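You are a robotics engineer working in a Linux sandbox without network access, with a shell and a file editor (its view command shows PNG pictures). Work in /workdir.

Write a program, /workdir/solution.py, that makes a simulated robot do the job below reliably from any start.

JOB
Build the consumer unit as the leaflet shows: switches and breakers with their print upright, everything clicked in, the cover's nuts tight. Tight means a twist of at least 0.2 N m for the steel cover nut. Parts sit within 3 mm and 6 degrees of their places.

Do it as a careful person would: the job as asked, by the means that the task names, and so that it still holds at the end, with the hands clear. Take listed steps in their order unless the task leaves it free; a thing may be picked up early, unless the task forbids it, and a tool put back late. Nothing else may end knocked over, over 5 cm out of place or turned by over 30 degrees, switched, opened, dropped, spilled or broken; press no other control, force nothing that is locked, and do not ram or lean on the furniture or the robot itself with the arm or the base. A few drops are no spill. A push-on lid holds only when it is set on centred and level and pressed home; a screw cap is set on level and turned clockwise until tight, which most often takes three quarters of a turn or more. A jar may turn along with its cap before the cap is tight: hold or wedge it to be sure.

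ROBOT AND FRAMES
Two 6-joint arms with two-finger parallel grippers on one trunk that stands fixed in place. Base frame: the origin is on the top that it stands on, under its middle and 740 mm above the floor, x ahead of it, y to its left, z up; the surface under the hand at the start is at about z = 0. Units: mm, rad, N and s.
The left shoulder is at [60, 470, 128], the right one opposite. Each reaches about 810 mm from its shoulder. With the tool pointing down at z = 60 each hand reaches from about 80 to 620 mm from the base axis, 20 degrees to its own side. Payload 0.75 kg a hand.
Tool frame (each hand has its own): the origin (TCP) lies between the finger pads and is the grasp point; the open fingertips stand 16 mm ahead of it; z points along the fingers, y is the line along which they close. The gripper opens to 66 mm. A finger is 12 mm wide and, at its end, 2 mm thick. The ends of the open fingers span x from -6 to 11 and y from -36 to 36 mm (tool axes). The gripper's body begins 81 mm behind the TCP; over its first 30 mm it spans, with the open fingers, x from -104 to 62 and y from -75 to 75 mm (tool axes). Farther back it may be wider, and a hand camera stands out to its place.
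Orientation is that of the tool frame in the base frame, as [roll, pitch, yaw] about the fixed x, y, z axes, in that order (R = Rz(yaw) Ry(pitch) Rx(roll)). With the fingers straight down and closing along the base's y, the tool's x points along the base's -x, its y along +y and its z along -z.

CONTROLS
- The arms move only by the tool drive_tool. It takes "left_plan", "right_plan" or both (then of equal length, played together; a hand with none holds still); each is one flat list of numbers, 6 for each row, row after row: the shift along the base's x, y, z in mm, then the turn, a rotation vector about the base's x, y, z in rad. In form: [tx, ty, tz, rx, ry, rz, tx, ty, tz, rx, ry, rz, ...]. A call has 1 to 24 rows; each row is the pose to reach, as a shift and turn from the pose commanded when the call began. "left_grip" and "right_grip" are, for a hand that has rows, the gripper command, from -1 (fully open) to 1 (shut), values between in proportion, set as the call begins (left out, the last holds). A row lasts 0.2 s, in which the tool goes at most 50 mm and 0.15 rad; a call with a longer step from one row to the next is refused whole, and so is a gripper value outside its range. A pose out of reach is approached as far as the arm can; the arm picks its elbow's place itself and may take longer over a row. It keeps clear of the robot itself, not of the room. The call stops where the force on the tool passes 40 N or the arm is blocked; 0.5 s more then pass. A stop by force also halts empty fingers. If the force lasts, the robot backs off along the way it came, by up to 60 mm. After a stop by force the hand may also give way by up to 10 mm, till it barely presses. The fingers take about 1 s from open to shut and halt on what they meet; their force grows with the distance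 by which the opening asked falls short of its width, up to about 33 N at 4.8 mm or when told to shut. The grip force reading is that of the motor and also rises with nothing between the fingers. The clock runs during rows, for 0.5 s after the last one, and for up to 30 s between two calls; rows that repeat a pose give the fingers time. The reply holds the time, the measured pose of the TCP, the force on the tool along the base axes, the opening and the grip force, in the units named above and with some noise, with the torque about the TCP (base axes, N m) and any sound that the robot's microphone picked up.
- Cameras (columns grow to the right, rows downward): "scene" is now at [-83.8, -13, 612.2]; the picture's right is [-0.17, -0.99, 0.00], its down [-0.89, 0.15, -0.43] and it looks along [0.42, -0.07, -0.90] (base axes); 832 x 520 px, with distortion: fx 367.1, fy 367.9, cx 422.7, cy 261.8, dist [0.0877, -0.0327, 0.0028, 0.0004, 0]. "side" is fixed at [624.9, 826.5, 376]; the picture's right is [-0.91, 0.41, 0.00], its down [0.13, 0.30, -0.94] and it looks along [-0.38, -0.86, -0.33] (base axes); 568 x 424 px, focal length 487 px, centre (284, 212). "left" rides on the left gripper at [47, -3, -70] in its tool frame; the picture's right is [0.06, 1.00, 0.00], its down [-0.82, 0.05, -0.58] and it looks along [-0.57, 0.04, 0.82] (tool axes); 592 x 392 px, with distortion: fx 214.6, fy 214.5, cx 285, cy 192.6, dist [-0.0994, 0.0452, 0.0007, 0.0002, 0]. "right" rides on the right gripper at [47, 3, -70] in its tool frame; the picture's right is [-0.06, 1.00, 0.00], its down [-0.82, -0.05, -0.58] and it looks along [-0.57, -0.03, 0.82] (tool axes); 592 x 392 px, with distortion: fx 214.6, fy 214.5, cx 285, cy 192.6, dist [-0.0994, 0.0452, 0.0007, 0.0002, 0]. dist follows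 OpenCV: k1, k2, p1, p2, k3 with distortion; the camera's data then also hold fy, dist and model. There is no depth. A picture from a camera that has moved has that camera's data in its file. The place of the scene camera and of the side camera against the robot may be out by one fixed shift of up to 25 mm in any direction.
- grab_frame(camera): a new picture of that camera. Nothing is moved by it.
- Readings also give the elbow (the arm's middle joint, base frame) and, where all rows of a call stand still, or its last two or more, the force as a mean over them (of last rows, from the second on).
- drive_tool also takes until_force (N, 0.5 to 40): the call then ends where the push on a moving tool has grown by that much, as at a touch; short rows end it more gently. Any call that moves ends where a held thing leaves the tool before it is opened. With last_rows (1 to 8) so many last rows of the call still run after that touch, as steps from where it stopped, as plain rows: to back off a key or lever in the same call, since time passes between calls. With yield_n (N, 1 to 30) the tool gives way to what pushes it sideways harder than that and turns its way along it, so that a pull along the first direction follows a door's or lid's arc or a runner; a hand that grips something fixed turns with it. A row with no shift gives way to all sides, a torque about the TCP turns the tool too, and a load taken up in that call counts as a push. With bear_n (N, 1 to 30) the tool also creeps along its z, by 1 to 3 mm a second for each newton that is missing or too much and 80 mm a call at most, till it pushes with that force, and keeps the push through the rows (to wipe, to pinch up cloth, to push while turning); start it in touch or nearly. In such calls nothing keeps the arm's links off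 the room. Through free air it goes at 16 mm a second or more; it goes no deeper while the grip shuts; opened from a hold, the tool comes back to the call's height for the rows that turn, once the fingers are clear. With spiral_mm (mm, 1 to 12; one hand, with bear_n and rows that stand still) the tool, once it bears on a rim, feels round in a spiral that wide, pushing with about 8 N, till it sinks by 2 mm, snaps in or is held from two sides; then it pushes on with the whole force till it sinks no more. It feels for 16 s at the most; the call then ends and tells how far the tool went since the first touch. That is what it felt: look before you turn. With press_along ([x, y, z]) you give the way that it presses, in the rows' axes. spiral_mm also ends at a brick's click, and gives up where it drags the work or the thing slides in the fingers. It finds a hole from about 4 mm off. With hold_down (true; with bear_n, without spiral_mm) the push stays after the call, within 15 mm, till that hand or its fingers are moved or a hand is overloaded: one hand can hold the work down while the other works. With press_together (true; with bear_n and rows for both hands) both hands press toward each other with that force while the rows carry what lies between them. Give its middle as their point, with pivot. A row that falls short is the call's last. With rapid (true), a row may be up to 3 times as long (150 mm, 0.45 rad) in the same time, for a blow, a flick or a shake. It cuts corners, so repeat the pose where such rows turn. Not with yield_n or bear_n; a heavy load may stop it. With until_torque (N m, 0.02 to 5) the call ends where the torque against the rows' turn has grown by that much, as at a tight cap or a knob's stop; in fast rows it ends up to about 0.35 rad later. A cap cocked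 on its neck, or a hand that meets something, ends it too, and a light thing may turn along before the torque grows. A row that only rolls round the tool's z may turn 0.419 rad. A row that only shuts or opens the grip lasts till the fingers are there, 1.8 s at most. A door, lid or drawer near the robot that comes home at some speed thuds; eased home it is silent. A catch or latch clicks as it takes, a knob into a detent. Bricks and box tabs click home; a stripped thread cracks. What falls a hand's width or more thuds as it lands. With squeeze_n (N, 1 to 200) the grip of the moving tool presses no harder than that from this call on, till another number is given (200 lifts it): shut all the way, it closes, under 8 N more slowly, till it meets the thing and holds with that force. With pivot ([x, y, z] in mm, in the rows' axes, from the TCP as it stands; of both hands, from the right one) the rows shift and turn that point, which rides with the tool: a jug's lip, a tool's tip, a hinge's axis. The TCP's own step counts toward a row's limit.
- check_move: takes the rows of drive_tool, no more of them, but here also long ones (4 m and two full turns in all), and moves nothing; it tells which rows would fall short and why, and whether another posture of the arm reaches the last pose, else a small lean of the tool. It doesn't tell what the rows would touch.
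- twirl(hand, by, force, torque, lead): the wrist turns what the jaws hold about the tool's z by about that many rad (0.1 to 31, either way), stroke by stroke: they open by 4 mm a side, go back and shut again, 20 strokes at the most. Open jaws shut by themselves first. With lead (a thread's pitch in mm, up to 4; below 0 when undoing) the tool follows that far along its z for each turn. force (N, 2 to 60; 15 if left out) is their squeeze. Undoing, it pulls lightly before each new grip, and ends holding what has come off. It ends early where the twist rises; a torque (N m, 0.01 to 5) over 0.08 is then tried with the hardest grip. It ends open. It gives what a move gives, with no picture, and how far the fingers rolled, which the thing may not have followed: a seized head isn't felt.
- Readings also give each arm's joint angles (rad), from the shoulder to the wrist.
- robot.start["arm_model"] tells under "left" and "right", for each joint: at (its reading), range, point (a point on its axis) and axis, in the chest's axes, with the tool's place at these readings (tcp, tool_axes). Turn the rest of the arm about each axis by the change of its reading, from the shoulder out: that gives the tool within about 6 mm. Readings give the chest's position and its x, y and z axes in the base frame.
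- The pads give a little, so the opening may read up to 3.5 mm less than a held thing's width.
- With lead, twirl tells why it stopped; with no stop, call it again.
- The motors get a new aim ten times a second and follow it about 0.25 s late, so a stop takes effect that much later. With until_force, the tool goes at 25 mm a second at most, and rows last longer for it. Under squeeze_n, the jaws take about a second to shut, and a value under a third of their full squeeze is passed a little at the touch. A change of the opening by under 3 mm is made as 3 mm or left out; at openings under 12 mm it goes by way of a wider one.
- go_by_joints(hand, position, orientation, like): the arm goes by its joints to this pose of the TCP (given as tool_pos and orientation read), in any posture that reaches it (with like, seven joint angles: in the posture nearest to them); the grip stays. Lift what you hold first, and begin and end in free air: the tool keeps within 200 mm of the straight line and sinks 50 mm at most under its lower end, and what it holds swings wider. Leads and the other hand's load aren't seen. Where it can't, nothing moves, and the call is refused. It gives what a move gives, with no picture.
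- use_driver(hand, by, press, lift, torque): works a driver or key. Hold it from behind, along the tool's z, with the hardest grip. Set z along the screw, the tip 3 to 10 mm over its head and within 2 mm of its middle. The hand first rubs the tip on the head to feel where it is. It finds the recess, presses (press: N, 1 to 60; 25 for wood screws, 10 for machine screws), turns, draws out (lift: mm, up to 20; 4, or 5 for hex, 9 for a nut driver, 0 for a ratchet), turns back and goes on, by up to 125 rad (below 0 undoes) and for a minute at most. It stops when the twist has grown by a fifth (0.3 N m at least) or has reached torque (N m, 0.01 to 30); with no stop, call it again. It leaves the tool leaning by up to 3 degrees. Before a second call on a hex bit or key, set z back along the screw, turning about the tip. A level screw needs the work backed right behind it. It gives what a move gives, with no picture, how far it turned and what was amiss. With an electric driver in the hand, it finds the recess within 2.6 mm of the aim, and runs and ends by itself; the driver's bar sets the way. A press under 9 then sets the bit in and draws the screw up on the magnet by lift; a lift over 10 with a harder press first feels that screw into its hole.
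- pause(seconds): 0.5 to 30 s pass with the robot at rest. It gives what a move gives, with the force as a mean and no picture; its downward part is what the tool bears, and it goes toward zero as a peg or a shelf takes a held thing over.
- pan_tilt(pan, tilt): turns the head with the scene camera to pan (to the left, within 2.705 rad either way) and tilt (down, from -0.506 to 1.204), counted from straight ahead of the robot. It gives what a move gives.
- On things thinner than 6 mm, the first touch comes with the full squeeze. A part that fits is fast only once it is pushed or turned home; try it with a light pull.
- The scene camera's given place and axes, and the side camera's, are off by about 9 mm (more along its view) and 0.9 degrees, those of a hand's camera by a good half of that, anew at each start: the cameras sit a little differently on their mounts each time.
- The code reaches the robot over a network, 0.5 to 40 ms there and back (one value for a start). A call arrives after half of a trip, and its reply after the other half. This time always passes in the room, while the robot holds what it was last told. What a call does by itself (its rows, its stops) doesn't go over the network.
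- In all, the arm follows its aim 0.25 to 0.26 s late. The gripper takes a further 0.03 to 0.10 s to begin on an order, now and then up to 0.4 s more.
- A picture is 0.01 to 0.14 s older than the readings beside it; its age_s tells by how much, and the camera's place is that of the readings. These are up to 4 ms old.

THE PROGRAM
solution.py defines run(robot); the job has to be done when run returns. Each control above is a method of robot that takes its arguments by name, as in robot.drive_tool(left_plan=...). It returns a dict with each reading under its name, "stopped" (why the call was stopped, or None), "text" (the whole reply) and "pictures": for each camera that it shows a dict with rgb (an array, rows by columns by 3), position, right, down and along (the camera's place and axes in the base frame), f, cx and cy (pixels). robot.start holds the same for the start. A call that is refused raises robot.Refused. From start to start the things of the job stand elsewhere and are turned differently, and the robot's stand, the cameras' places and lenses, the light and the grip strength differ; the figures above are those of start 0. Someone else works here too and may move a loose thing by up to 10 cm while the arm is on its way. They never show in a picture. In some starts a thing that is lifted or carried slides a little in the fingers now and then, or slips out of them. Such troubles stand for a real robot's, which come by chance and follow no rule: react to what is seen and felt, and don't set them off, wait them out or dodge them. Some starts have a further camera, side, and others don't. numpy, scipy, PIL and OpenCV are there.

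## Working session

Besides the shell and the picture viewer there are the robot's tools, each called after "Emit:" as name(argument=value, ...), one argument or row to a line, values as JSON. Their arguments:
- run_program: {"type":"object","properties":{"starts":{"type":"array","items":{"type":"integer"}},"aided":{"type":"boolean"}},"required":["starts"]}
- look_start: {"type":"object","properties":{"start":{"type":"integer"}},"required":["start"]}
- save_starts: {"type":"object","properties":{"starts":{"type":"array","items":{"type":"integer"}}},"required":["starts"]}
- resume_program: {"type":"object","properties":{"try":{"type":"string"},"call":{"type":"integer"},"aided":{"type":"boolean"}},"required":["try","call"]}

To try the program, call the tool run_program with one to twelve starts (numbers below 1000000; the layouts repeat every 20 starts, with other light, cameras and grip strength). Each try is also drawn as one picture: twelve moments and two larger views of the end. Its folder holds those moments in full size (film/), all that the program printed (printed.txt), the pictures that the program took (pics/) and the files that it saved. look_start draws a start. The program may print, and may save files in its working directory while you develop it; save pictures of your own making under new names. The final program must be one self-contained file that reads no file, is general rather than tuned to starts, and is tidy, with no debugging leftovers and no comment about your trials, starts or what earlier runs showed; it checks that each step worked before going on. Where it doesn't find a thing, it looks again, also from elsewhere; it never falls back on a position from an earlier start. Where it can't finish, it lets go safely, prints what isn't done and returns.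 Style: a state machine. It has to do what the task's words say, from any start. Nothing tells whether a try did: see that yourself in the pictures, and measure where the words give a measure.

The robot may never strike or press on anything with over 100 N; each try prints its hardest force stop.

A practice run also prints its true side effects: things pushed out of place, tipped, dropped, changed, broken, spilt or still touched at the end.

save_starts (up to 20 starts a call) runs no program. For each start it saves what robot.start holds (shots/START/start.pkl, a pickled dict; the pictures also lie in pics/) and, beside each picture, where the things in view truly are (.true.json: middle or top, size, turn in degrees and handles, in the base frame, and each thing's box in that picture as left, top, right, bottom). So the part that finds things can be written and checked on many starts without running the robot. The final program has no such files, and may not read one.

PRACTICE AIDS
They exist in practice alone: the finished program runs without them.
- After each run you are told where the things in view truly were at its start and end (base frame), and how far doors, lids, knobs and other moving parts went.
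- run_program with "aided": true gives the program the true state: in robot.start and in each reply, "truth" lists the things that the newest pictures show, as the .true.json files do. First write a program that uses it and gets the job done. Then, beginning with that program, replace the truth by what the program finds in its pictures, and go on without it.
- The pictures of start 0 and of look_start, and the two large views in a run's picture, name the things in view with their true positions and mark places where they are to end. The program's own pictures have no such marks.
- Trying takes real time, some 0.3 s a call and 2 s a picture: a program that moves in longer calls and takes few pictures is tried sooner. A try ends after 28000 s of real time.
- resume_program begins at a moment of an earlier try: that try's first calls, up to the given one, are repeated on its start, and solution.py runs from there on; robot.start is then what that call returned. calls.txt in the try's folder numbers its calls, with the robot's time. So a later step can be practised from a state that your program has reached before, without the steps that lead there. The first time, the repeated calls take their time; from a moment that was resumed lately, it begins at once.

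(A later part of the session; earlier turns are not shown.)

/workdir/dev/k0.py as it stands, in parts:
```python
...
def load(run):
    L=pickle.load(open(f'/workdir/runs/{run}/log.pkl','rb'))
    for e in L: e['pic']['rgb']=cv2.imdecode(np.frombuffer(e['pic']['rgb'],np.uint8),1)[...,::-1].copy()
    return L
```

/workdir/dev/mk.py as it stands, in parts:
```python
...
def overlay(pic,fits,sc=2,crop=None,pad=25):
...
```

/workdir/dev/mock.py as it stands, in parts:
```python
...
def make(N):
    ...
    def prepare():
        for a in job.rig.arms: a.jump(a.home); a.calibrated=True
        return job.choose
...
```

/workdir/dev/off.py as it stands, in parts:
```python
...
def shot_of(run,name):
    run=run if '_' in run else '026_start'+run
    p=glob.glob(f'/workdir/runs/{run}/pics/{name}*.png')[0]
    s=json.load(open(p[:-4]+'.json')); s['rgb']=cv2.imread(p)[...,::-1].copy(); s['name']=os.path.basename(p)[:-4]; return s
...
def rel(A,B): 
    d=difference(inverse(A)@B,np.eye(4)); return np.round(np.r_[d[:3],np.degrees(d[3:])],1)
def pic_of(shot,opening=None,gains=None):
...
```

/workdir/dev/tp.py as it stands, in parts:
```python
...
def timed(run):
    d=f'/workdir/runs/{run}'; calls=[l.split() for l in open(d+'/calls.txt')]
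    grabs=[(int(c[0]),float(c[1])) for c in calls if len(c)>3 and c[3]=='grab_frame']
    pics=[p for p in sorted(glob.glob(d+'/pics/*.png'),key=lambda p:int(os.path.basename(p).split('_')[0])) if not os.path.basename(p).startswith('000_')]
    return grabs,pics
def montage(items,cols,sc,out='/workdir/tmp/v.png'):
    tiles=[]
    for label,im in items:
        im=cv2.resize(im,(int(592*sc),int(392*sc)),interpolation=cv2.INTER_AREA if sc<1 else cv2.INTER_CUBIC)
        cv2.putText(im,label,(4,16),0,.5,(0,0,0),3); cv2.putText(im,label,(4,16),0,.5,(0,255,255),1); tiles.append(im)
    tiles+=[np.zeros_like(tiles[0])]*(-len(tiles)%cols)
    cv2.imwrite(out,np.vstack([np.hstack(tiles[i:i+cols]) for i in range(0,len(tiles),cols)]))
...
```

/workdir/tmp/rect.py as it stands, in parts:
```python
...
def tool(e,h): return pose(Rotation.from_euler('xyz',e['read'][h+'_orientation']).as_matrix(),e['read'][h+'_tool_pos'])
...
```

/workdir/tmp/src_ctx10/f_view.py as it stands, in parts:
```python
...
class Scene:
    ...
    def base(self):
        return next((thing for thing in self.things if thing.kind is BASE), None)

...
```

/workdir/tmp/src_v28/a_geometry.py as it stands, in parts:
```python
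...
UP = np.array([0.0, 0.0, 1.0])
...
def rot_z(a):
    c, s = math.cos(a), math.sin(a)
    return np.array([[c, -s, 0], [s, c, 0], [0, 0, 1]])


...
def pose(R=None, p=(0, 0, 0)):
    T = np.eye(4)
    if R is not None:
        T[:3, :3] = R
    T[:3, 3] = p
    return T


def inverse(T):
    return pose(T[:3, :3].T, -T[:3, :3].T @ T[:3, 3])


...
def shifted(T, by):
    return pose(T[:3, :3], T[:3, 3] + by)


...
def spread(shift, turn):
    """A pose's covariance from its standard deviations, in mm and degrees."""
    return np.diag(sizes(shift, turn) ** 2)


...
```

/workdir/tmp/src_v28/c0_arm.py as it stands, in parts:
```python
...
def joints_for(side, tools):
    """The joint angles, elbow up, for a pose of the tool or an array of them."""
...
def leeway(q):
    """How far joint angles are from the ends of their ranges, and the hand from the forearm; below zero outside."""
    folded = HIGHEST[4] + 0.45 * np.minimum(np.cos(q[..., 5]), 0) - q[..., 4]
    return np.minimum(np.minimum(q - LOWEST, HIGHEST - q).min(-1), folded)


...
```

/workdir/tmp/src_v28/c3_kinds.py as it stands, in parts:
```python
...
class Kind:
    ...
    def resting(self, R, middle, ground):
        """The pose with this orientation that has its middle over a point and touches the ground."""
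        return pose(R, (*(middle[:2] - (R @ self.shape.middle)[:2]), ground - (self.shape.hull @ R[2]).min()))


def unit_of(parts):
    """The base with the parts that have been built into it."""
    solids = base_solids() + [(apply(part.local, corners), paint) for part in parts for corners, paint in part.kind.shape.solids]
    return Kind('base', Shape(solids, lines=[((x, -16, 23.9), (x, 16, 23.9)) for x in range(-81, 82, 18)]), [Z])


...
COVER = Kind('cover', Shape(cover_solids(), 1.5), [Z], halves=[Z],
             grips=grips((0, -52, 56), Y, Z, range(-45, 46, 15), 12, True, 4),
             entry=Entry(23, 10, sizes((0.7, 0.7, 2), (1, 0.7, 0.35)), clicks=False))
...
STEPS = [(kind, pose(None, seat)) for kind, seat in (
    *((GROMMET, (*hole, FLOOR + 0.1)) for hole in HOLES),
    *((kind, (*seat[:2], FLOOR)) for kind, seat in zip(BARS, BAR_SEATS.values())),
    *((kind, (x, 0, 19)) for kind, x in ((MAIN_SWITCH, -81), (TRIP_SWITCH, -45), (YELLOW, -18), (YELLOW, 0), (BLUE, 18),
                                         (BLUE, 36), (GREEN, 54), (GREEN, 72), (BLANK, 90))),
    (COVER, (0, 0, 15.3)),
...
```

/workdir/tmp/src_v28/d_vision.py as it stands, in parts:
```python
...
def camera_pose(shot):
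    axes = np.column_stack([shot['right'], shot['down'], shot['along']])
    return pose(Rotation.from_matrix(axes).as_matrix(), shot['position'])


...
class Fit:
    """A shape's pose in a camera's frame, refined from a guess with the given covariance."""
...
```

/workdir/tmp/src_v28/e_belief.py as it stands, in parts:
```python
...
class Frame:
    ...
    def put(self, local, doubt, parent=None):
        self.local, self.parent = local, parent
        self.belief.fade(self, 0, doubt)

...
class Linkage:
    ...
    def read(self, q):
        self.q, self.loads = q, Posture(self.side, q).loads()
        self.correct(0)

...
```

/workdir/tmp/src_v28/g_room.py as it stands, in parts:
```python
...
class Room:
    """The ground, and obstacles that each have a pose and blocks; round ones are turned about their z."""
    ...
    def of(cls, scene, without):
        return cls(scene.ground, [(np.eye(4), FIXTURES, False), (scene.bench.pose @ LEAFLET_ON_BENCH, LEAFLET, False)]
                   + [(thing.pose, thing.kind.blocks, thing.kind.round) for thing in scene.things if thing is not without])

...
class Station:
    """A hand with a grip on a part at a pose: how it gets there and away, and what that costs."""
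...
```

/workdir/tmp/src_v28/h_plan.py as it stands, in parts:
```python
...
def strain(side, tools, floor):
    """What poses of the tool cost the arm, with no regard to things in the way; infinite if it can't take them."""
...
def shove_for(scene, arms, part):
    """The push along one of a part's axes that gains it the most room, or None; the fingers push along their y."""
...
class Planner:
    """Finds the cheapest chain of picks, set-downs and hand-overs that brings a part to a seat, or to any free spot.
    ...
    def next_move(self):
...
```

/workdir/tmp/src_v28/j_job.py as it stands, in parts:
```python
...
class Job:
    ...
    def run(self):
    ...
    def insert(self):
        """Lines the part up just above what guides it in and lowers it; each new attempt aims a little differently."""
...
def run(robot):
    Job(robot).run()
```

```bash
cd /workdir; export OMP_NUM_THREADS=1 OPENBLAS_NUM_THREADS=1; cat src/d_vision.py | sed -n '/^class Fit/,/^def find_fingers/p' | head -150; cat runs/031_start251/pics/786_right.json; ls tmp/*.py | tr '\n' ' '
```

```text
class Fit:
    """A shape's pose in a camera's frame, refined from a guess with the given covariance."""

    def __init__(self, picture, shape, guess, covariance, others=(), seed=0):
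        self.shape, self.pose = shape, search(picture, shape, guess, covariance, others, seed)
        self.prior, self.searched = np.linalg.inv(covariance), self.pose is not guess
        for reach in (9, 3):
            outline = self.outline = Outline(picture, shape, self.pose, others, most=450 if reach < 5 else 250)
            if len(outline) < 8:
                self.information, self.pull, self.hits = np.zeros((6, 6)), np.zeros(6), np.zeros(len(outline))
                self.match = self.support = 0.0
                return
            self.places, self.scores = outline.candidates(picture, reach)
            self.slopes, self.back = outline.slopes(picture, self.pose)[1], difference(guess, self.pose)
            self.trust = outline.weight * min(1.0, 60 / outline.weight.sum()) / 0.5 ** 2
            faint = (outline.paint == MATERIAL['black']).all(0)
            self.worth = outline.weight * rarity(self.slopes, self.trust, self.prior) * np.where(faint, 0.4, 1)
            step = self.settle(np.zeros(6), (3, 2, 1.4, 1) if reach > 4 else (1.6, 1.2, 0.9, 0.8))
            while reach > 4:
                best = max([step] + [self.settle(leap, (1.4, 1)) for leap in self.leaps(step)], key=self.merit)
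                if self.merit(best) < self.merit(step) + 0.004:
                    break
                step = best
            self.information, pull = self.equations(step, 0.8)
            self.pose, self.pull = nudged(self.pose, step), pull - self.information @ step
            self.hits = self.hitting(step)
            self.support, self.match = float(self.hits @ outline.weight), self.hits @ self.worth / self.worth.sum()

    def hitting(self, steps):
        miss = self.places - (steps @ self.slopes.T)[..., None]
        return np.minimum(1, (self.scores / (1 + miss ** 2 / 4) ** 2).max(-1) / 0.35)

    def merit(self, steps):
        off = steps - self.back
        return self.hitting(steps) @ self.worth / self.worth.sum() - 0.002 * ((off @ self.prior) * off).sum(-1)

    def equations(self, step, width):
        belief = self.scores * np.exp(-0.5 * ((self.places - (self.slopes @ step)[:, None]) / width) ** 2)
        weight = belief / (belief.sum(1, keepdims=True) + 0.08) * self.trust[:, None]
        return self.slopes.T @ (self.slopes * weight.sum(1)[:, None]), self.slopes.T @ (weight * self.places).sum(1)

    def settle(self, step, widths):
        for width in widths:
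            information, pull = self.equations(step, width)
            step = np.linalg.solve(information + self.prior, pull + self.prior @ self.back)
        return step

    def leaps(self, step):
        """The best few steps that put a stray point on an edge and disturb the others least."""
        miss = self.places - (self.slopes @ step)[:, None]
        point, place = np.nonzero((self.scores > 0.15) & (self.hitting(step) < 0.5)[:, None])
        ways = self.slopes[point] @ np.linalg.inv(self.equations(step, 1)[0] + self.prior)
        give = (ways * self.slopes[point]).sum(1)
        leaps = (step + ways * (miss[point, place] / give)[:, None])[np.argsort(miss[point, place] ** 2 / give)[:80]]
        return leaps[np.argsort(-self.merit(leaps))[:3]]


def rarity(slopes, weight, prior):
    """How much each edge point tells that the others don't, about 1 on average."""
    leverage = ((slopes @ np.linalg.inv(slopes.T @ (slopes * weight[:, None]) + prior)) * slopes).sum(1)
    return np.clip((leverage / leverage.mean()) ** 0.7, 0.4, 3)


class Surface:
    """Points of a shape's faces that a camera should see, each with the area that it stands for."""

    def __init__(self, picture, shape, T, others, lowest=-np.inf):
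        facing = (shape.face_normal * unit(-T[:3, :3].T @ T[:3, 3] - shape.face)).sum(1)
        every = np.flatnonzero((facing > 0.1) & (shape.face[:, 2] > lowest))
        which = every[:250]
        paint, points = shape.face_paint[which], apply(T, shape.face[which])
        area = facing[which] * shape.face_area * np.bincount(shape.face_paint[every])[paint] / np.bincount(paint)[paint]
        own = cast([(shape, T)], unit(points))[0] > norm(points, axis=1) - 0.4
        keep = own & picture.shows(points) & (cast(others, unit(points))[0] > norm(points, axis=1) - 0.4)
        self.paint, self.area = paint[keep], area[keep]
        self.share = self.area.sum() / (area[own].sum() + 1e-9)
        self.colours = picture.colours(picture.project(points))[keep]
        self.match = allowance(tints(self.colours), self.paint) @ self.area / (self.area.sum() + 1e-9)
        self.evidence = evidence(tints(self.colours), self.paint) @ self.area


def mottling(picture, shape, T):
    """The share of the changes in brightness within a shape's outline that its slopes and materials don't explain."""
    seen, valid, rays = picture.window(apply(T, shape.hull), 1)
    if min(seen.shape) < 8:
        return 1.0
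    _, paint, normal = cast([(shape, T)], rays.reshape(-1, 3))
    terms = np.column_stack([paint[:, None] == np.unique(shape.paint), normal,
                             normal[:, [0, 0, 1, 0, 1]] * normal[:, [1, 2, 2, 0, 1]]])
    inside = cv2.erode(np.uint8((paint != NOTHING).reshape(seen.shape) & valid), np.ones((5, 5)), borderValue=0) > 0
    if inside.sum() < 30:
        return 1.0
    terms, seen = blurred(terms.reshape(*seen.shape, -1), 0.9)[inside], seen[inside]
    return (seen - terms @ np.linalg.lstsq(terms, seen, rcond=1e-3)[0]).std() / (seen.std() + 0.1) + 0.01


def misfit(picture, shape, T):
    """How badly a turned shape, with each of its rings shaded smoothly, explains a picture at the best pose near T."""
    seen, valid, rays = picture.window(apply(T, shape.hull), 7)
    if valid.sum() < 400:
        return np.inf
    noise, least = np.hypot(1.5, 0.35 * norm(np.gradient(seen), axis=0)), np.inf
    rings = np.unique(shape.planes[:, 2:].round(2), axis=0, return_inverse=True)[1].ravel()
    for _ in range(6):
        depth, plane = (a.reshape(seen.shape) for a in shape.cast(inverse(T)[:3, 3], rays.reshape(-1, 3) @ T[:3, :3]))
        inside, depth = np.isfinite(depth), np.minimum(depth, 2000)
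        x, y, _ = np.moveaxis(apply(inverse(T), rays * depth[..., None]), 2, 0) / shape.radius
        ring = rings[plane] == np.unique(rings)[:, None, None]
        terms = blurred(np.dstack([inside, *ring, *ring * x, *ring * y, x * x, x * y, y * y]) * inside[..., None], 0.9)
        around = valid & ~grown(inside, 2)
        behind = blurred(seen * around, 1.5) / (blurred(around, 1.5) + 1e-9) * (1 - terms[..., 0])
        use = valid & grown(inside, 1) & ((terms[..., 0] > 0.99) | (blurred(around, 1.5) > 0.02))
        if use.sum() < 100:
            break
        weight = 1 / noise[use]
        for _ in range(2):
            rows, wanted = terms[use] * weight[:, None], (seen - behind)[use] * weight
            model = behind + terms @ np.linalg.solve(rows.T @ rows + 1e-4 * np.eye(rows.shape[1]), rows.T @ wanted)
            cost = 1 + ((seen - model) / noise)[use] ** 2 / 2
            weight = 1 / noise[use] / np.sqrt(cost)
        least = min(least, np.log(cost).mean())
        points = (rays * cv2.erode(depth, np.ones((3, 3)))[..., None])[use]
        dv, du = np.array(np.gradient(model))[:, use] * picture.f / points[:, 2] * weight
        by_shift = np.column_stack([du, dv, -(du * points[:, 0] + dv * points[:, 1]) / points[:, 2]])
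        slopes = np.hstack([by_shift, np.cross(points - T[:3, 3], by_shift)])
        T = nudged(T, 1.3 * np.linalg.solve(slopes.T @ slopes + np.linalg.inv(spread(0.9, 2.3)),
                                            slopes.T @ ((model - seen)[use] * weight)))
    return least


def find_fingers(picture, opening, guess):
{"position": [340.8, -83.0, 166.2], "right": [-0.9465, 0.3224, 0.016], "down": [0.2753, 0.7801, 0.5617], "along": [0.1686, 0.536, -0.8272], "f": 214.6, "cx": 285.0, "cy": 192.6, "fy": 214.5, "dist": [-0.0994, 0.0452, 0.0007, 0.0002, 0], "model": "radial", "age_s": 0.026}tmp/b1.py tmp/b2.py tmp/cal.py tmp/cal2.py tmp/col.py tmp/col2.py tmp/cv.py tmp/d1.py tmp/d2.py tmp/d3.py tmp/d4.py tmp/d5.py tmp/d6.py tmp/det.py tmp/dr.py tmp/e1.py tmp/e2.py tmp/e27.py tmp/e28.py tmp/e3.py tmp/e4.py tmp/e5.py tmp/ends.py tmp/ex1.py tmp/ex2.py tmp/ex3.py tmp/ex4.py tmp/f1.py tmp/f2.py tmp/fb.py tmp/fbar.py tmp/ff.py tmp/fgr.py tmp/fm.py tmp/fmat.py tmp/fmod.py tmp/fmod2.py tmp/fnut.py tmp/fs.py tmp/g1.py tmp/g2.py tmp/g3.py tmp/g4.py tmp/g5.py tmp/g6.py tmp/g7.py tmp/gd.py tmp/ge.py tmp/gi.py tmp/gj.py tmp/gk.py tmp/gm.py tmp/gp.py tmp/gq.py tmp/gr.py tmp/gr2.py tmp/gr3.py tmp/gs.py tmp/gv.py tmp/gz.py tmp/hs.py tmp/hs2.py tmp/hs3.py tmp/hs4.py tmp/l1.py tmp/l2.py tmp/l3.py tmp/lag.py tmp/leaf.py tmp/mem.py tmp/mkscene.py tmp/n1.py tmp/n2.py tmp/n3.py tmp/n4.py tmp/n5.py tmp/n6.py tmp/n7.py tmp/p1.py tmp/p2.py tmp/ph.py tmp/ph2.py tmp/prof.py tmp/rect.py tmp/rs.py tmp/s1.py tmp/s2.py tmp/solution_devstub.py tmp/solution_v26.py tmp/solution_v27.py tmp/solution_v28.py tmp/sv.py tmp/t.py tmp/v1.py tmp/v2.py tmp/why.py tmp/z1.py 
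```

```bash
cd /workdir; export OMP_NUM_THREADS=1 OPENBLAS_NUM_THREADS=1; python3 dev/tp.py 031_start251 1122 1164 2 1.3 7; python3 - <<'EOF'
import sys; sys.path.insert(0,'/workdir/dev'); import tp,cv2
items=[(n,cv2.imread(f'/workdir/runs/031_start251/pics/{n}_right.png')) for n in ('774','786','800','814')]
tp.montage(items,2,1.33)
EOF
```

```text
278 278
['#722 1124s 772_right', '#724 1128s 774_right', '#733 1140s 783_right', '#736 1143s 786_right', '#738 1146s 788_right', '#746 1158s 796_right', '#751 1164s 802_right']
```

View /workdir/tmp/v.png

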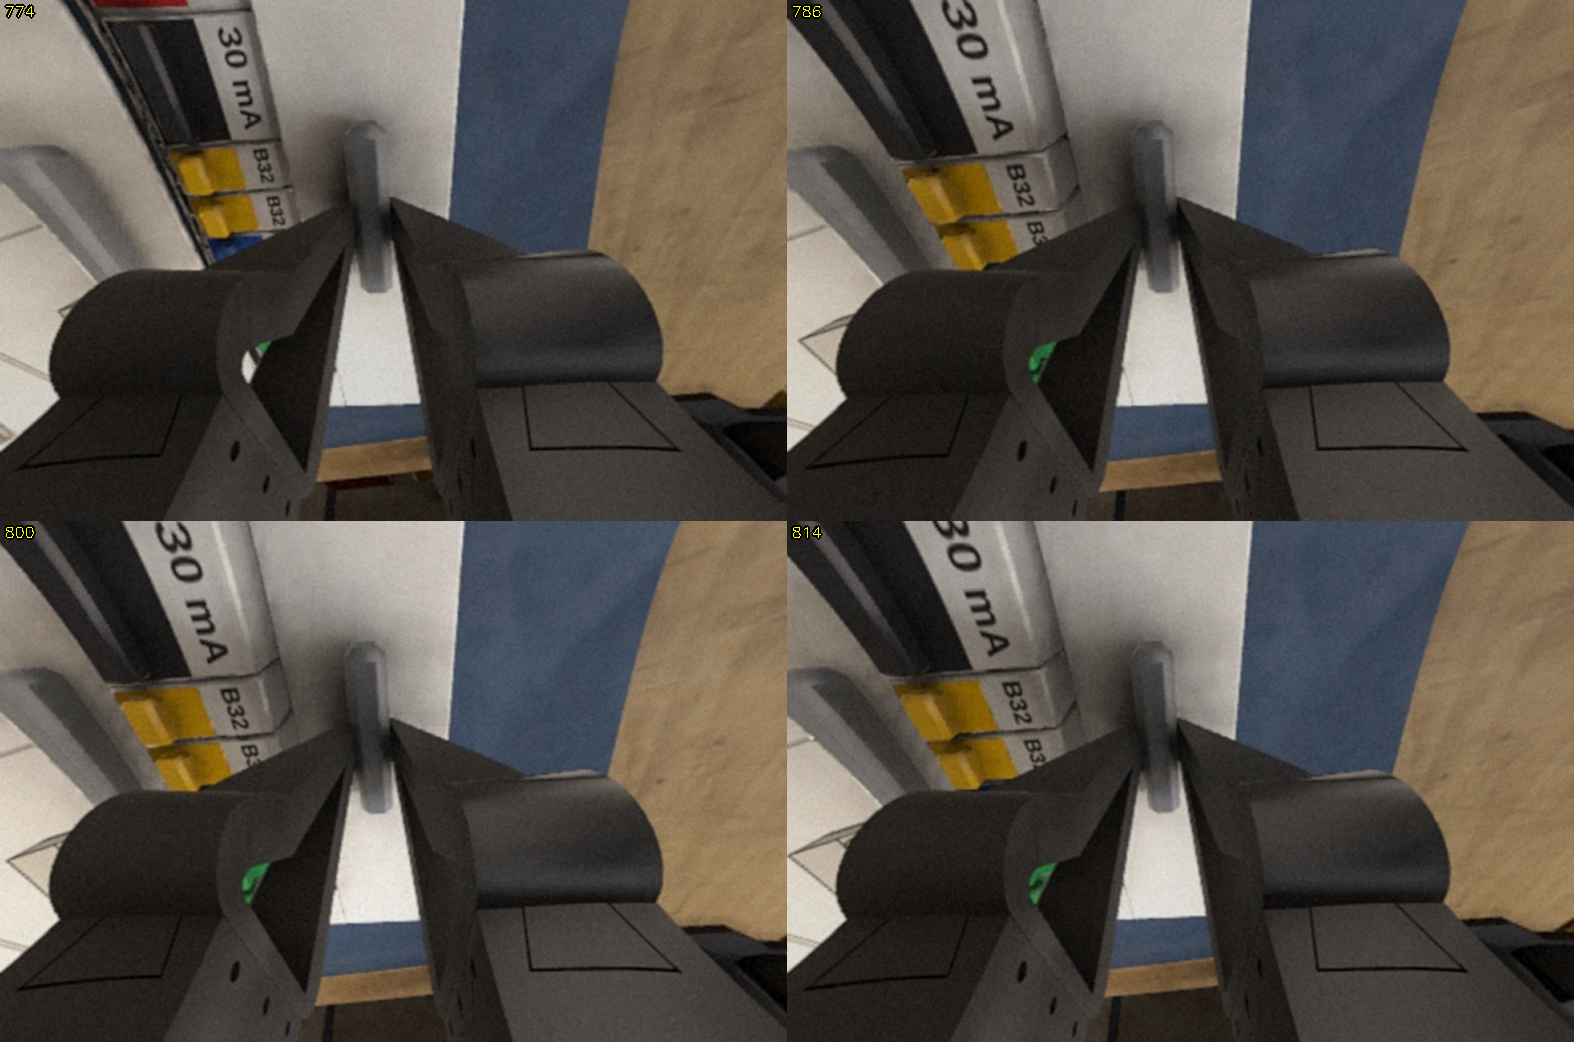

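```bash
cd /workdir; export OMP_NUM_THREADS=1 OPENBLAS_NUM_THREADS=1; cat > tmp/cov.py <<'EOF'
"""cov.py RUN: fit cover and unit in the pictures with the cover in the hand"""
exec(open('/workdir/dev/off.py').read())
class P: pass
def built():
    out=[]
    for k,s in STEPS[:14]:
        p=P(); p.kind,p.local=k,s; out.append(p)
    return out
UNIT=unit_of(built())
def fits(run,name,base,flip,held=None,show=None):
    shot=shot_of(run,name); pic,tool=pic_of(shot,10.5); cam=camera_pose(shot)
    W=pose(rot_z(radians(base[2])),(base[0],base[1],9)); 
    best=None
    for f in (0,1):
      for g in COVER.grips:
        if g.seating>0.01: continue
        T=tool@inverse(g.tool)
        fit=Fit(pic,COVER.shape,T,spread(4,4),[],f)
        if best is None or fit.match>best.match: best=fit
    C=best.pose; out=[]
    for h in (0,6,14,28):
      for same in COVER.same:
        B=C@same@inverse(shifted(STEPS[14][1],h*UP))
        if ((cam@B)[:3,0]@W[:3,0])<0: continue
        for seed in range(2):
            fb=Fit(pic,UNIT.shape,B,spread(3,1.5),[(COVER.shape,C)],seed)
            out.append((fb.match,rel(fb.pose@STEPS[14][1],C@same),fb))
    out.sort(key=lambda o:-o[0])
    print(run[-3:],name,'camz %.1f'%cam[2,3],'cover m%.2f n%.0f'%(best.match,best.support),*['| m%.2f %s'%o[:2] for o in out[:2]],flush=True)
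    return pic,best,out[0][2]
if __name__=='__main__':
    tiles=[]
    for n in ('772','774','783','786','788','796','800','802','811','814'):
        pic,a,b=fits('031_start251',n,(404,-52,78),0)
        if n in('774','786','800','814'): tiles.append((n,mk.overlay(pic,[a,b])[...,::-1].copy()))
    tp.montage(tiles,2,1.33)
EOF
python3 tmp/cov.py
```

```text
251 772 camz 251.7 cover m0.85 n327 | m0.48 [ 0.2 -3.8 10.   2.3 -0.7  0.6] | m0.47 [-1.1 -4.2  8.6  2.5  0.8 -0.1]
251 774 camz 191.3 cover m0.80 n300 | m0.88 [-3.5  0.9 25.5  0.7  1.  -0.1] | m0.87 [-3.5  0.9 25.5  0.7  1.  -0.1]
251 783 camz 166.2 cover m0.77 n284 | m0.81 [-3.2  1.3  3.7 -0.5  1.4 -1.6] | m0.81 [-3.2  1.3  3.7 -0.6  1.4 -1.6]
251 786 camz 166.2 cover m0.76 n285 | m0.78 [-3.4  3.   4.3  0.5  1.4 -1.7] | m0.78 [-3.4  1.9  3.8 -0.1  1.5 -1.8]
251 788 camz 183.9 cover m0.87 n339 | m0.87 [-2.4  1.6 18.1  0.9  0.7 -0.4] | m0.87 [-2.4  1.1 18.   0.5  0.9 -0.5]
251 796 camz 165.4 cover m0.66 n208 | m0.82 [-4.8 -2.6  6.2 -3.1  2.  -0.9] | m0.81 [-4.8 -1.9  6.4 -2.6  2.  -0.9]
251 800 camz 165.2 cover m0.66 n207 | m0.81 [-4.8 -0.1  6.9 -1.3  2.  -0.8] | m0.81 [-4.9 -0.5  6.8 -1.6  2.1 -0.9]
251 802 camz 182.7 cover m0.87 n337 | m0.84 [-2.6  1.  16.9  1.   1.4 -0.4] | m0.84 [-1.3 -0.5 16.4 -0.3  0.6  0.2]
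251 811 camz 164.2 cover m0.78 n277 | m0.83 [-1.3 -3.2  1.7 -3.2  1.8 -1.5] | m0.82 [-1.1 -2.5  2.1 -2.8  1.6 -1.4]
251 814 camz 164.1 cover m0.76 n271 | m0.81 [-0.9 -2.2  2.4 -2.8  1.5 -1.2] | m0.80 [-0.8 -3.5  1.9 -3.6  1.5 -1.3]
```

View /workdir/tmp/v.png

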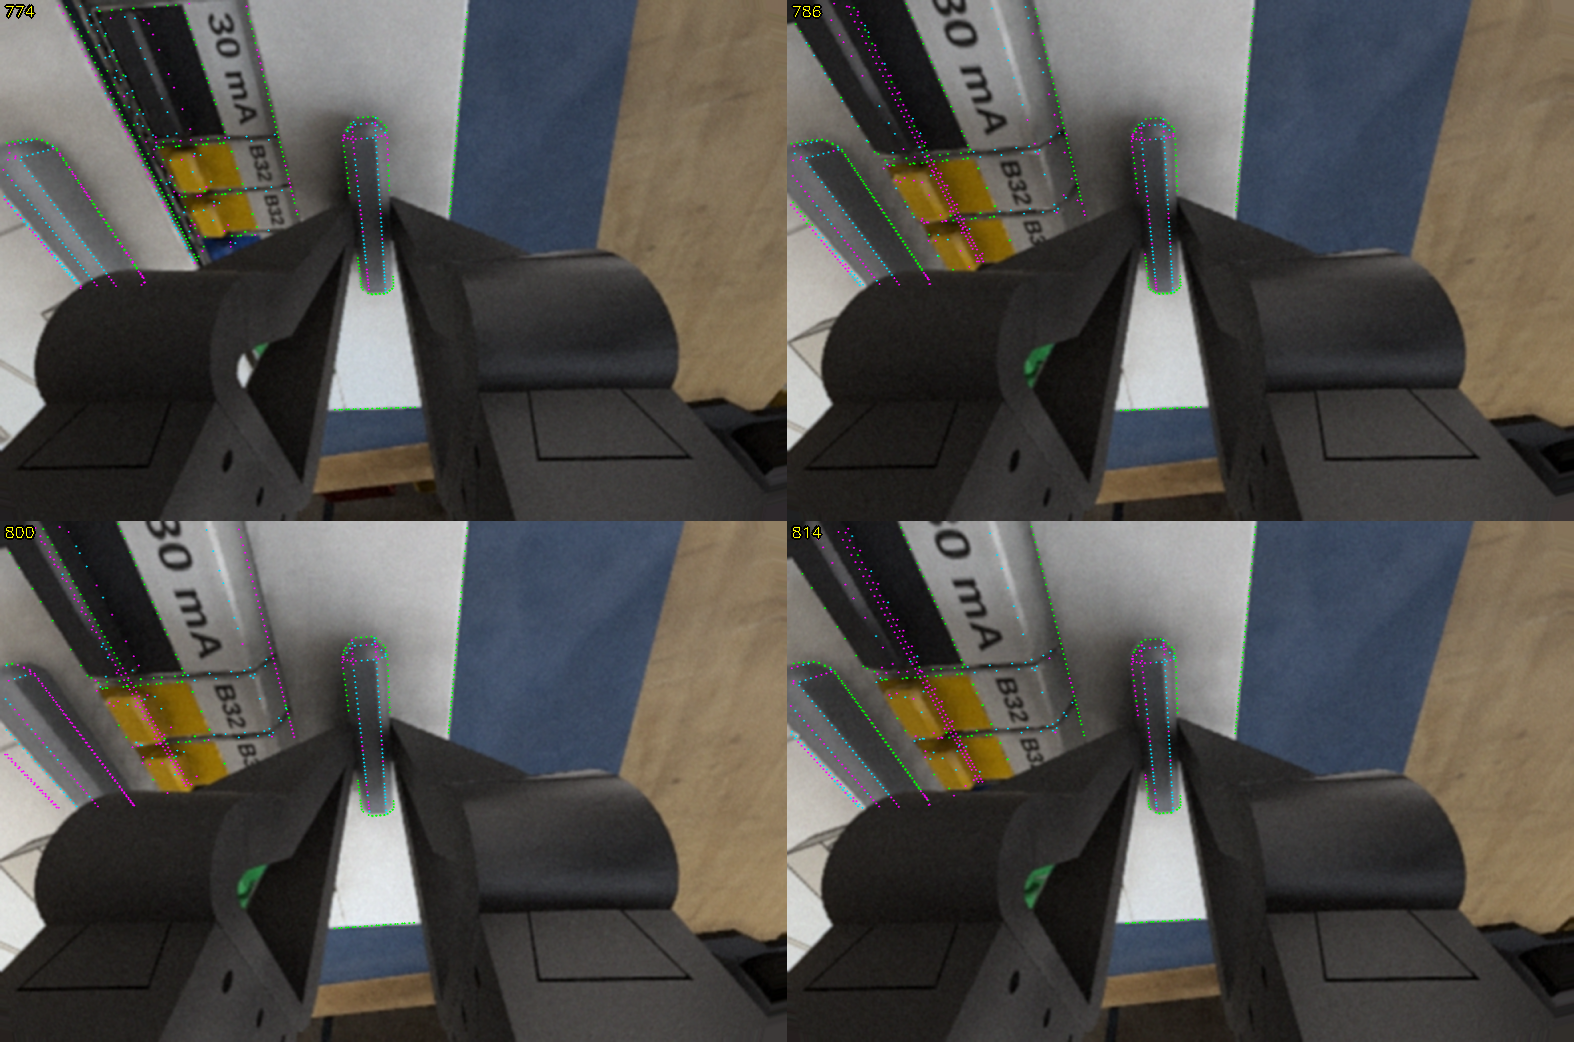

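```bash
cd /workdir; export OMP_NUM_THREADS=1 OPENBLAS_NUM_THREADS=1; python3 dev/tp.py 031_start248 515 745 4 0.66 16; cat tmp/g2.py; sed -n '/^def pointing/,/^$/p' src/*.py; cat src/c1_gripper.py | head -60; python3 - <<'EOF'
import sys,json; sys.path.insert(0,'/workdir/dev'); import tp
g,p=tp.timed('031_start248')
for (n,t),q in zip(g,p):
    if 510<t<560: print(n,t,q.split('/')[-1],json.load(open(q[:-4]+'.json'))['position'])
EOF
awk '$2>535 && $2<555' runs/031_start248/calls.txt
```

```text
201 201
['#346 524s 385_left', '#352 538s 391_right', '#365 556s 405_scene', '#373 572s 413_left', '#379 580s 419_left', '#389 604s 430_right', '#398 614s 439_right', '#405 627s 447_right', '#413 635s 455_right', '#420 651s 462_right', '#426 667s 468_right', '#431 675s 473_right', '#435 682s 477_right', '#441 698s 483_right', '#452 726s 494_right', '#458 741s 500_right']
import sys,os; sys.path.insert(0,'/workdir/dev')
import mock,numpy as np,time
ns,G,job,R=mock.make(16)
job.prepare()
sc=job.scene
allparts=list(sc.parts)
rng=np.random.default_rng(int(sys.argv[1]))
seats={}
for k,s in G.STEPS: seats.setdefault(k,s)
kinds=[G.GROMMET,G.BUSBAR,G.EARTH_BAR,G.MAIN_SWITCH,G.BLUE,G.BLANK,G.NUT,G.COVER]
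for it in range(int(sys.argv[2])):
  for kind in kinds:
    part=[p for p in allparts if p.kind is kind][0]
    sc.parts[:]=[part]
    while True:
        mid=np.array([rng.uniform(75,560),rng.uniform(-400,400),0])
        ups=np.unique(kind.stances[:,2].round(2),axis=0); up=ups[rng.integers(len(ups))]
        c=np.flatnonzero(np.abs(kind.stances[:,2]-up).max(1)<0.02)
        Rm=G.rot_z(rng.uniform(0,6.28))@kind.stances[c[0]]
        T=kind.resting(Rm,mid,sc.ground(mid))
        pts=G.apply(T,kind.beads)
        gap=G.Room(lambda p:-np.inf,G.Room.of(sc,part).obstacles).clearance(pts[None],np.zeros(len(pts)))[0]
        if gap>12: break
    part.put(T,G.spread(.1,.1)); t=time.process_time()
    for least in (1.0,-1.5):
        m=G.Planner(sc,job.rig.arms,part,seats[kind],least,0,False).next_move()
        if m: break
    print('OK ' if m else 'NONE',kind.name,mid[:2].round(),'up',up,'x',Rm[:,0].round(1),'z',Rm[:,2].round(1),'gap',round(gap),'least',least,'%.1fs'%(time.process_time()-t),flush=True)
def pointing(facing, lean=0.0):
    """A tool that points down, its camera looking along a heading, its fingers leaning that way."""
    return rot_z(facing) @ rot_y(-lean) @ np.diag([-1.0, 1.0, -1.0])



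# ---------------------------------------------------------------- the gripper, in its tool frame

TIP = np.array([2.5, 0.0, 16.0])
OPEN = 66.0
SIDES = (-1, 1)


def finger_solids(opening):
    """Both fingers: two struts each that meet in the tip, and the root behind them."""
    apex = [(0.8, 0.1, 16), (0.8, 1.0, 16), (0.8, 1.85, -1.5), (0.8, 7.9, -1.5)]
    struts = [apex + [(7.6, 0.1, 16), (7.6, 1.0, 16), (17.35, 5.3, -36), (17.65, 24.5, -36),
                      (7.8, 5.3, -36), (7.8, 24.5, -36)],
              apex + [(-2.6, 0.1, 16), (-2.6, 1.0, 16), (-21.3, 5.2, -36), (-21.3, 20.8, -36),
                      (-10.8, 5.2, -36), (-10.8, 20.8, -36)]]
    roots = [[(x, y, z) for y in (5.3, 26.5) for x, z in outline] for outline in (
        ((7.8, -36), (17.5, -36), (24.5, -43), (27, -51), (25, -59), (18, -62)),
        ((-10.8, -36), (-21.3, -36), (-27, -52), (-25, -60), (-18, -62)),
        ((-20, -57), (20, -57), (-20, -78), (20, -78)))]
    return [((np.array(corners) + (0, opening / 2, 0)) * (1, side, 1), 'robot')
            for side in (1, -1) for corners in struts + roots]


@functools.lru_cache(maxsize=None)
def finger_shape(opening):
    return Shape(finger_solids(opening), pitch=0.7, lowest=-31)


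def fingers(opening):
    return finger_shape(round(opening * 2) / 2)


# The rail, the motor, the blind housing and the camera.
HAND_BODY = [box((-30, 20), (-76, 76), (-108, -76), 'robot'), box((-38, 22), (-25, 25), (-200, -105), 'robot'),
             box((-106, -36), (-23, 23), (-140, -86), 'robot'), box((20, 64), (-17, 17), (-102, -64), 'robot')]
HAND_SHAPE = Shape(HAND_BODY, pitch=10)
UPPER_ARM_SHAPE = Shape([box((-45, 100), (-60, 60), (-40, 335), 'robot')], pitch=20)
FOREARM_SHAPE = Shape([box((-40, FOREARM + 35), (-42, 42), (-32, 32), 'robot')], pitch=20)


def finger_section(back):
    """A finger's extent in x, and outward from its tip's inner face, that far behind its tip."""
    return ((max(-2.6 - 0.36 * back, -27), 7.6 + 0.19 * back + 9 * (back > 55)),
            (min(0.1 * back, 5.3), min(1 + 0.42 * back, 26.5)))


@functools.lru_cache(maxsize=None)
def hand_beads(opening):
    """Spheres, as rows of x, y, z and radius, that stand for the hand where it must keep clear of things."""
    beads = []
    for back, side in itertools.product((0, 5, 11, 18, 26, 35, 45, 56, 68), SIDES):
        (x0, x1), (y0, y1), r = *finger_section(back), 0.07 * back
        beads += [(x, side * (opening / 2 + y), TIP[2] - back, r)
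                  for x in np.linspace(x0 + r, x1 - r, 3) for y in (y0 + r, y1 - r)]
    for corners, _ in HAND_BODY:
        counts = np.round(np.ptp(corners, axis=0) / 24).astype(int)
        cell = np.ptp(corners, axis=0) / counts
        beads += [(*(corners.min(0) + cell * (np.array(i) + 0.5)), norm(cell) / 2) for i in np.ndindex(*counts)]
    return np.array(beads)
338 511.7 376_left.png [359.8, 310.7, 231.5]
340 514.6 378_left.png [179.8, 132.1, 231.1]
346 524.0 385_left.png [179.9, 132.4, 182.9]
349 533.9 388_right.png [105.2, 26.6, 170.7]
352 537.6 391_right.png [110.0, 29.4, 143.5]
354 539.2 393_right.png [115.6, 33.8, 124.6]
363 552.3 403_right.png [295.7, -78.2, 194.2]
365 556.5 405_scene.png [-69.8, 0.1, 623.1]
350 536.0 s drive_tool
351 537.5 s drive_tool
352 537.6 s grab_frame
353 539.1 s drive_tool
354 539.2 s grab_frame
355 540.1 s drive_tool
356 541.0 s drive_tool
357 542.7 s drive_tool
358 546.1 s drive_tool
359 546.8 s drive_tool
360 547.5 s go_by_joints
361 549.9 s drive_tool
362 552.3 s drive_tool
363 552.3 s grab_frame
```

View /workdir/tmp/v.png

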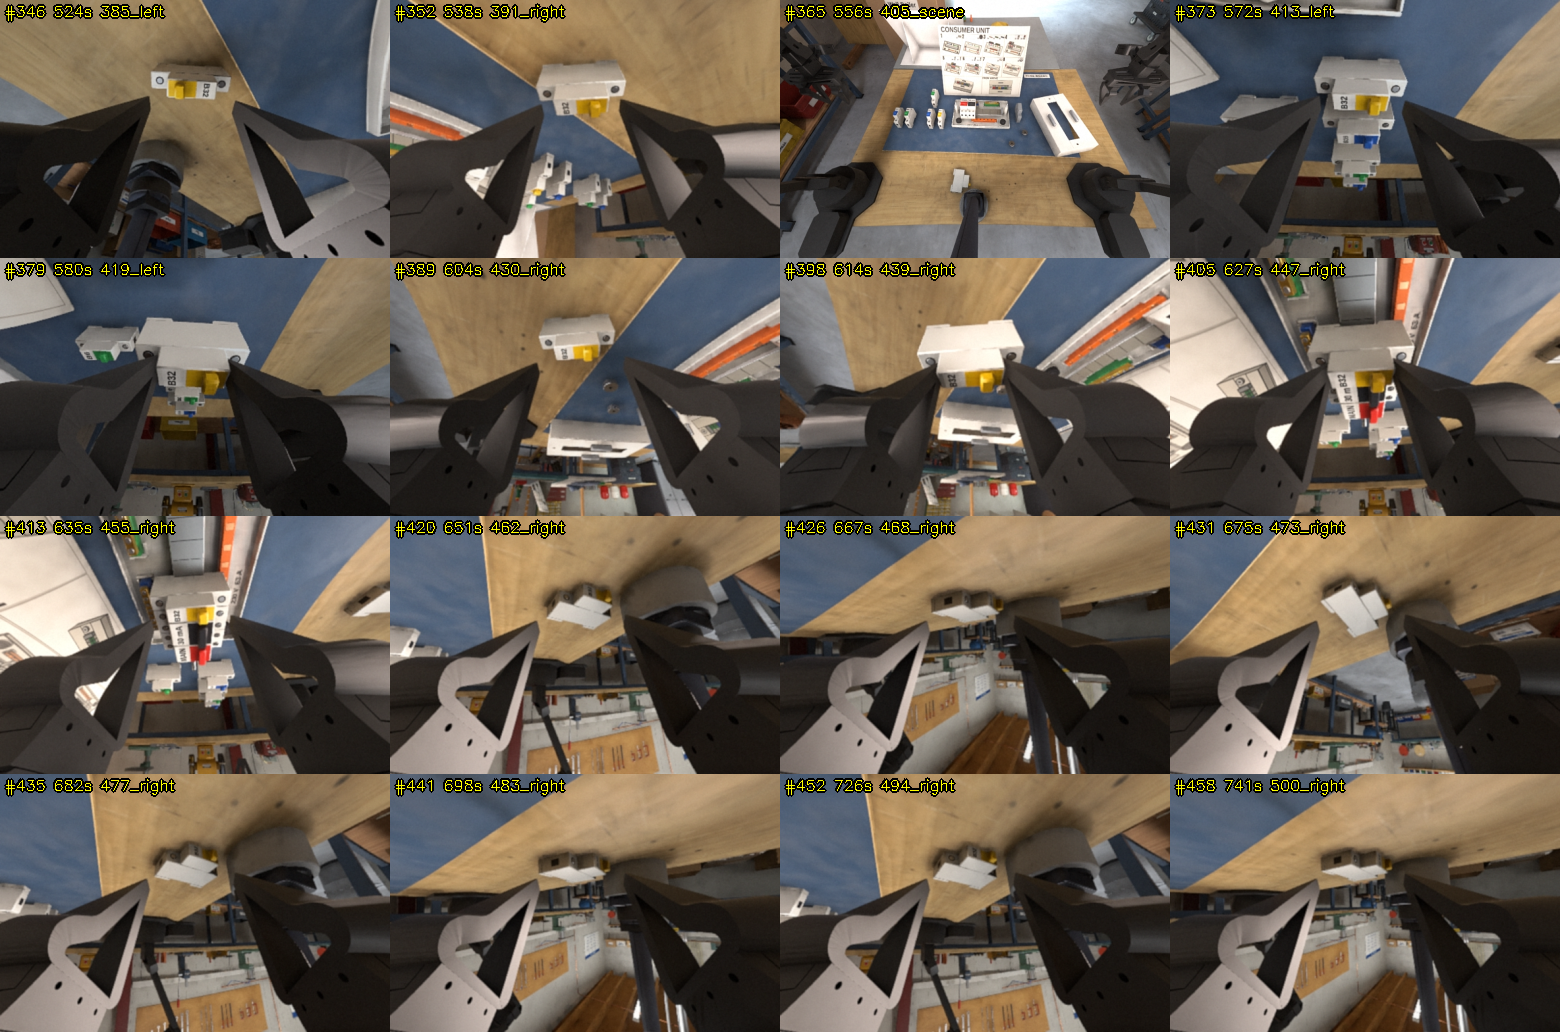

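```bash
cd /workdir; export OMP_NUM_THREADS=1 OPENBLAS_NUM_THREADS=1; sed -n 1,75p src/c0_arm.py; cat > tmp/post.py <<'EOF'
import sys,os; sys.path.insert(0,'/workdir/dev')
import mock,numpy as np,time
ns,G,job,R=mock.make(16); job.prepare(); sc=job.scene
kind=G.YELLOW; part=[p for p in sc.parts if p.kind is kind][0]; sc.parts[:]=[part]
seat=[s for k,s in G.STEPS if k is kind][0]
for up in (1,-1):
    z=-np.array([np.cos(np.radians(-7)),np.sin(np.radians(-7)),0]); x=np.array([0,0,up*1.]); Rm=np.column_stack([x,np.cross(z,x),z])
    T=kind.resting(Rm,np.array([84,51,0.]),0); part.put(T,G.spread(.1,.1)); room=G.Room.of(sc,part)
    for arm in job.rig.arms:
        for i,g in enumerate(kind.grips):
            tool=T@g.tool
            if tool[2,2]>0.1: continue
            c=G.strain(arm.side,tool[None],9)[0]
            q=G.joints_for(arm.side,tool)
            st=G.Station(room,arm.side,kind,T,g,-1.5) if np.isfinite(c) else None
            if g.width==44: print(up,arm.side,i,'w',g.width,'z',tool[:3,2].round(2),'at',tool[:3,3].round(),'strain %.1f'%c,'leeway %.2f'%G.leeway(q),q.round(1),st and (round(st.empty.tightest,1),round(st.laden.tightest,1),st.cost))
    print([G.Planner(sc,job.rig.arms,part,seat,l,0,False).next_move() is not None for l in (1,-1.5)],G.shove_for(sc,job.rig.arms,part) is not None)
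    break
EOF
python3 tmp/post.py
```

```text
# ---------------------------------------------------------------- the arms' kinematics

SHOULDERS = {'left': np.array([60.0, 470.0, 128.3]), 'right': np.array([60.0, -470.0, 128.3])}
UPPER_ARM, FOREARM, HAND = np.array([60.0, 0.0, 300.0]), 300.0, 199.7
TOOL_AXES = np.array([[0.0, 0, 1], [0, 1, 0], [-1, 0, 0]])
# The joint angles used here: inside the joints' ranges, and away from a straight elbow or wrist.
LOWEST = np.array([-2.0, -1.6, 0.52, -2.9, 0.3, -2.92])
HIGHEST = np.array([2.0, 1.15, 2.95, 2.9, 2.1, 2.92])


def turns(angles, axis):
    """Rotation matrices about the x, y or z axis for an array of angles."""
    R = np.zeros(np.shape(angles) + (3, 3))
    i, j = (axis + 1) % 3, (axis + 2) % 3
    R[..., axis, axis], R[..., i, i], R[..., j, i] = 1, np.cos(angles), np.sin(angles)
    R[..., j, j], R[..., i, j] = R[..., i, i], -R[..., j, i]
    return R


class Posture:
    """Where an arm's joints and tool are at the joint angles q, or at an array of them."""

    def __init__(self, side, q):
        q = np.moveaxis(np.asarray(q, float), -1, 0)
        upper = turns(q[0], 2) @ turns(q[1], 1)
        fore = upper @ turns(q[2] - pi / 2, 1)
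        hand = fore @ turns(q[3], 0) @ turns(q[4], 1)
        self.shoulder = SHOULDERS[side] + 0 * upper[..., 0]
        self.elbow = self.shoulder + upper @ UPPER_ARM
        self.wrist = self.elbow + fore[..., 0] * FOREARM
        self.upper_arm, self.forearm = upper, fore
        self.axes = [UP, upper[..., 1], upper[..., 1], fore[..., 0], hand[..., 1], hand[..., 0]]
        self.tool = np.zeros(q.shape[1:] + (4, 4))
        self.tool[..., :3, :3] = hand @ turns(q[5], 0) @ TOOL_AXES
        self.tool[..., :3, 3], self.tool[..., 3, 3] = self.wrist + hand[..., 0] * HAND, 1

    def jacobian(self, point):
        """How a point that rides on the tool shifts and turns with each joint."""
        pivots = np.array([self.shoulder, self.shoulder, self.elbow, self.wrist, self.wrist, self.wrist])
        return np.hstack([np.cross(self.axes, point - pivots), self.axes]).T

    def loads(self):
        """The torques, in N m, that the arm's own weight puts on its joints."""
        links = ((2, 8, (self.shoulder + self.elbow) / 2), (4, 8, (self.elbow + self.wrist) / 2),
                 (6, 6, self.wrist + 70 * self.tool[:3, 2] - 8 * self.tool[:3, 0]))
        return sum(-weight * self.jacobian(middle)[2] * (np.arange(6) < joints) for joints, weight, middle in links) / 1000


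def joints_for(side, tools):
    """The joint angles, elbow up, for a pose of the tool or an array of them."""
    wrist = tools[..., :3, 3] - HAND * tools[..., :3, 2] - SHOULDERS[side]
    reach, upper = norm(wrist, axis=-1), norm(UPPER_ARM)
    waist = np.arctan2(wrist[..., 1], wrist[..., 0])
    rise = np.arcsin(wrist[..., 2] / reach) + np.arccos(np.clip(
        (upper ** 2 + reach ** 2 - FOREARM ** 2) / (2 * upper * reach), -1, 1))
    pitch = np.arccos(np.clip((reach ** 2 - upper ** 2 - FOREARM ** 2) / (2 * upper * FOREARM), -1, 1)) - rise
    shoulder = math.atan2(UPPER_ARM[2], UPPER_ARM[0]) - rise
    rest = turns(-pitch, 1) @ turns(-waist, 2) @ tools[..., :3, :3] @ TOOL_AXES.T
    return np.stack([waist, shoulder, pitch - shoulder + pi / 2, np.arctan2(rest[..., 1, 0], -rest[..., 2, 0]),
                     np.arccos(np.clip(rest[..., 0, 0], -1, 1)), np.arctan2(rest[..., 0, 1], rest[..., 0, 2])], -1)


def leeway(q):
    """How far joint angles are from the ends of their ranges, and the hand from the forearm; below zero outside."""
    folded = HIGHEST[4] + 0.45 * np.minimum(np.cos(q[..., 5]), 0) - q[..., 4]
    return np.minimum(np.minimum(q - LOWEST, HIGHEST - q).min(-1), folded)


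def pointing(facing, lean=0.0):
    """A tool that points down, its camera looking along a heading, its fingers leaning that way."""
    return rot_z(facing) @ rot_y(-lean) @ np.diag([-1.0, 1.0, -1.0])
1 left 34 w 44 z [ 0.1  0.5 -0.9] at [94.0  6.0 21.0] strain 1.3 leeway 0.25 [-1.5  0.9  0.9  0.1  1.8  0.2] (-inf, -inf, inf)
1 left 35 w 44 z [ 0.1  0.5 -0.9] at [94.0 11.0 24.0] strain inf leeway -0.17 [-1.5  0.9  1.0  0.1  1.8 -3.0] None
1 left 36 w 44 z [ 0.0  0.0 -1.0] at [95.0 14.0 25.0] strain 1.0 leeway 0.50 [-1.5  0.5  1.6  0.0  1.1  0.2] (-inf, -inf, inf)
1 left 37 w 44 z [ 0.0  0.0 -1.0] at [95.0 19.0 25.0] strain inf leeway -0.02 [-1.5  0.5  1.6  0.0  1.1 -2.9] None
1 left 38 w 44 z [ 0.0  0.0 -1.0] at [103.0  79.0  25.0] strain 1.0 leeway 0.54 [-1.5  0.3  1.9  0.0  1.0  0.2] (np.float64(-4.1), np.float64(-4.1), inf)
1 left 39 w 44 z [ 0.0  0.0 -1.0] at [103.0  84.0  25.0] strain 1.5 leeway 0.01 [-1.5  0.3  1.9  0.0  1.0 -2.9] (np.float64(8.6), -inf, inf)
1 left 40 w 44 z [-0.1 -0.5 -0.9] at [104.0  88.0  24.0] strain inf leeway -0.03 [-1.4  0.1  2.3 -0.6  0.3  0.9] None
1 left 41 w 44 z [-0.1 -0.5 -0.9] at [104.0  92.0  21.0] strain inf leeway -0.04 [-1.4  0.1  2.3 -0.7  0.3 -2.2] None
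1 right 34 w 44 z [ 0.1  0.5 -0.9] at [94.0  6.0 21.0] strain inf leeway -0.07 [ 1.5  0.3  2.0 -0.1  0.3 -3.0] None
1 right 35 w 44 z [ 0.1  0.5 -0.9] at [94.0 11.0 24.0] strain 1.5 leeway 0.04 [ 1.5  0.3  1.9 -0.1  0.3  0.1] (-inf, -inf, inf)
1 right 36 w 44 z [ 0.0  0.0 -1.0] at [95.0 14.0 25.0] strain inf leeway -0.17 [ 1.5  0.6  1.4  0.0  1.1 -3.1] None
1 right 37 w 44 z [ 0.0  0.0 -1.0] at [95.0 19.0 25.0] strain 1.0 leeway 0.50 [1.5 0.6 1.4 0.0 1.2 0.1] (-inf, -inf, inf)
1 right 38 w 44 z [ 0.0  0.0 -1.0] at [103.0  79.0  25.0] strain inf leeway -0.18 [ 1.5  0.8  1.0  0.0  1.3 -3.1] None
1 right 39 w 44 z [ 0.0  0.0 -1.0] at [103.0  84.0  25.0] strain 1.1 leeway 0.32 [1.5 0.8 0.9 0.0 1.4 0.0] (np.float64(8.7), -inf, inf)
1 right 40 w 44 z [-0.1 -0.5 -0.9] at [104.0  88.0  24.0] strain inf leeway -0.55 [ 1.5  1.3  0.2  0.0  2.2 -3.1] None
1 right 41 w 44 z [-0.1 -0.5 -0.9] at [104.0  92.0  21.0] strain inf leeway -0.32 [1.5 1.3 0.2 0.0 2.2 0.0] None
[False, False] False
```

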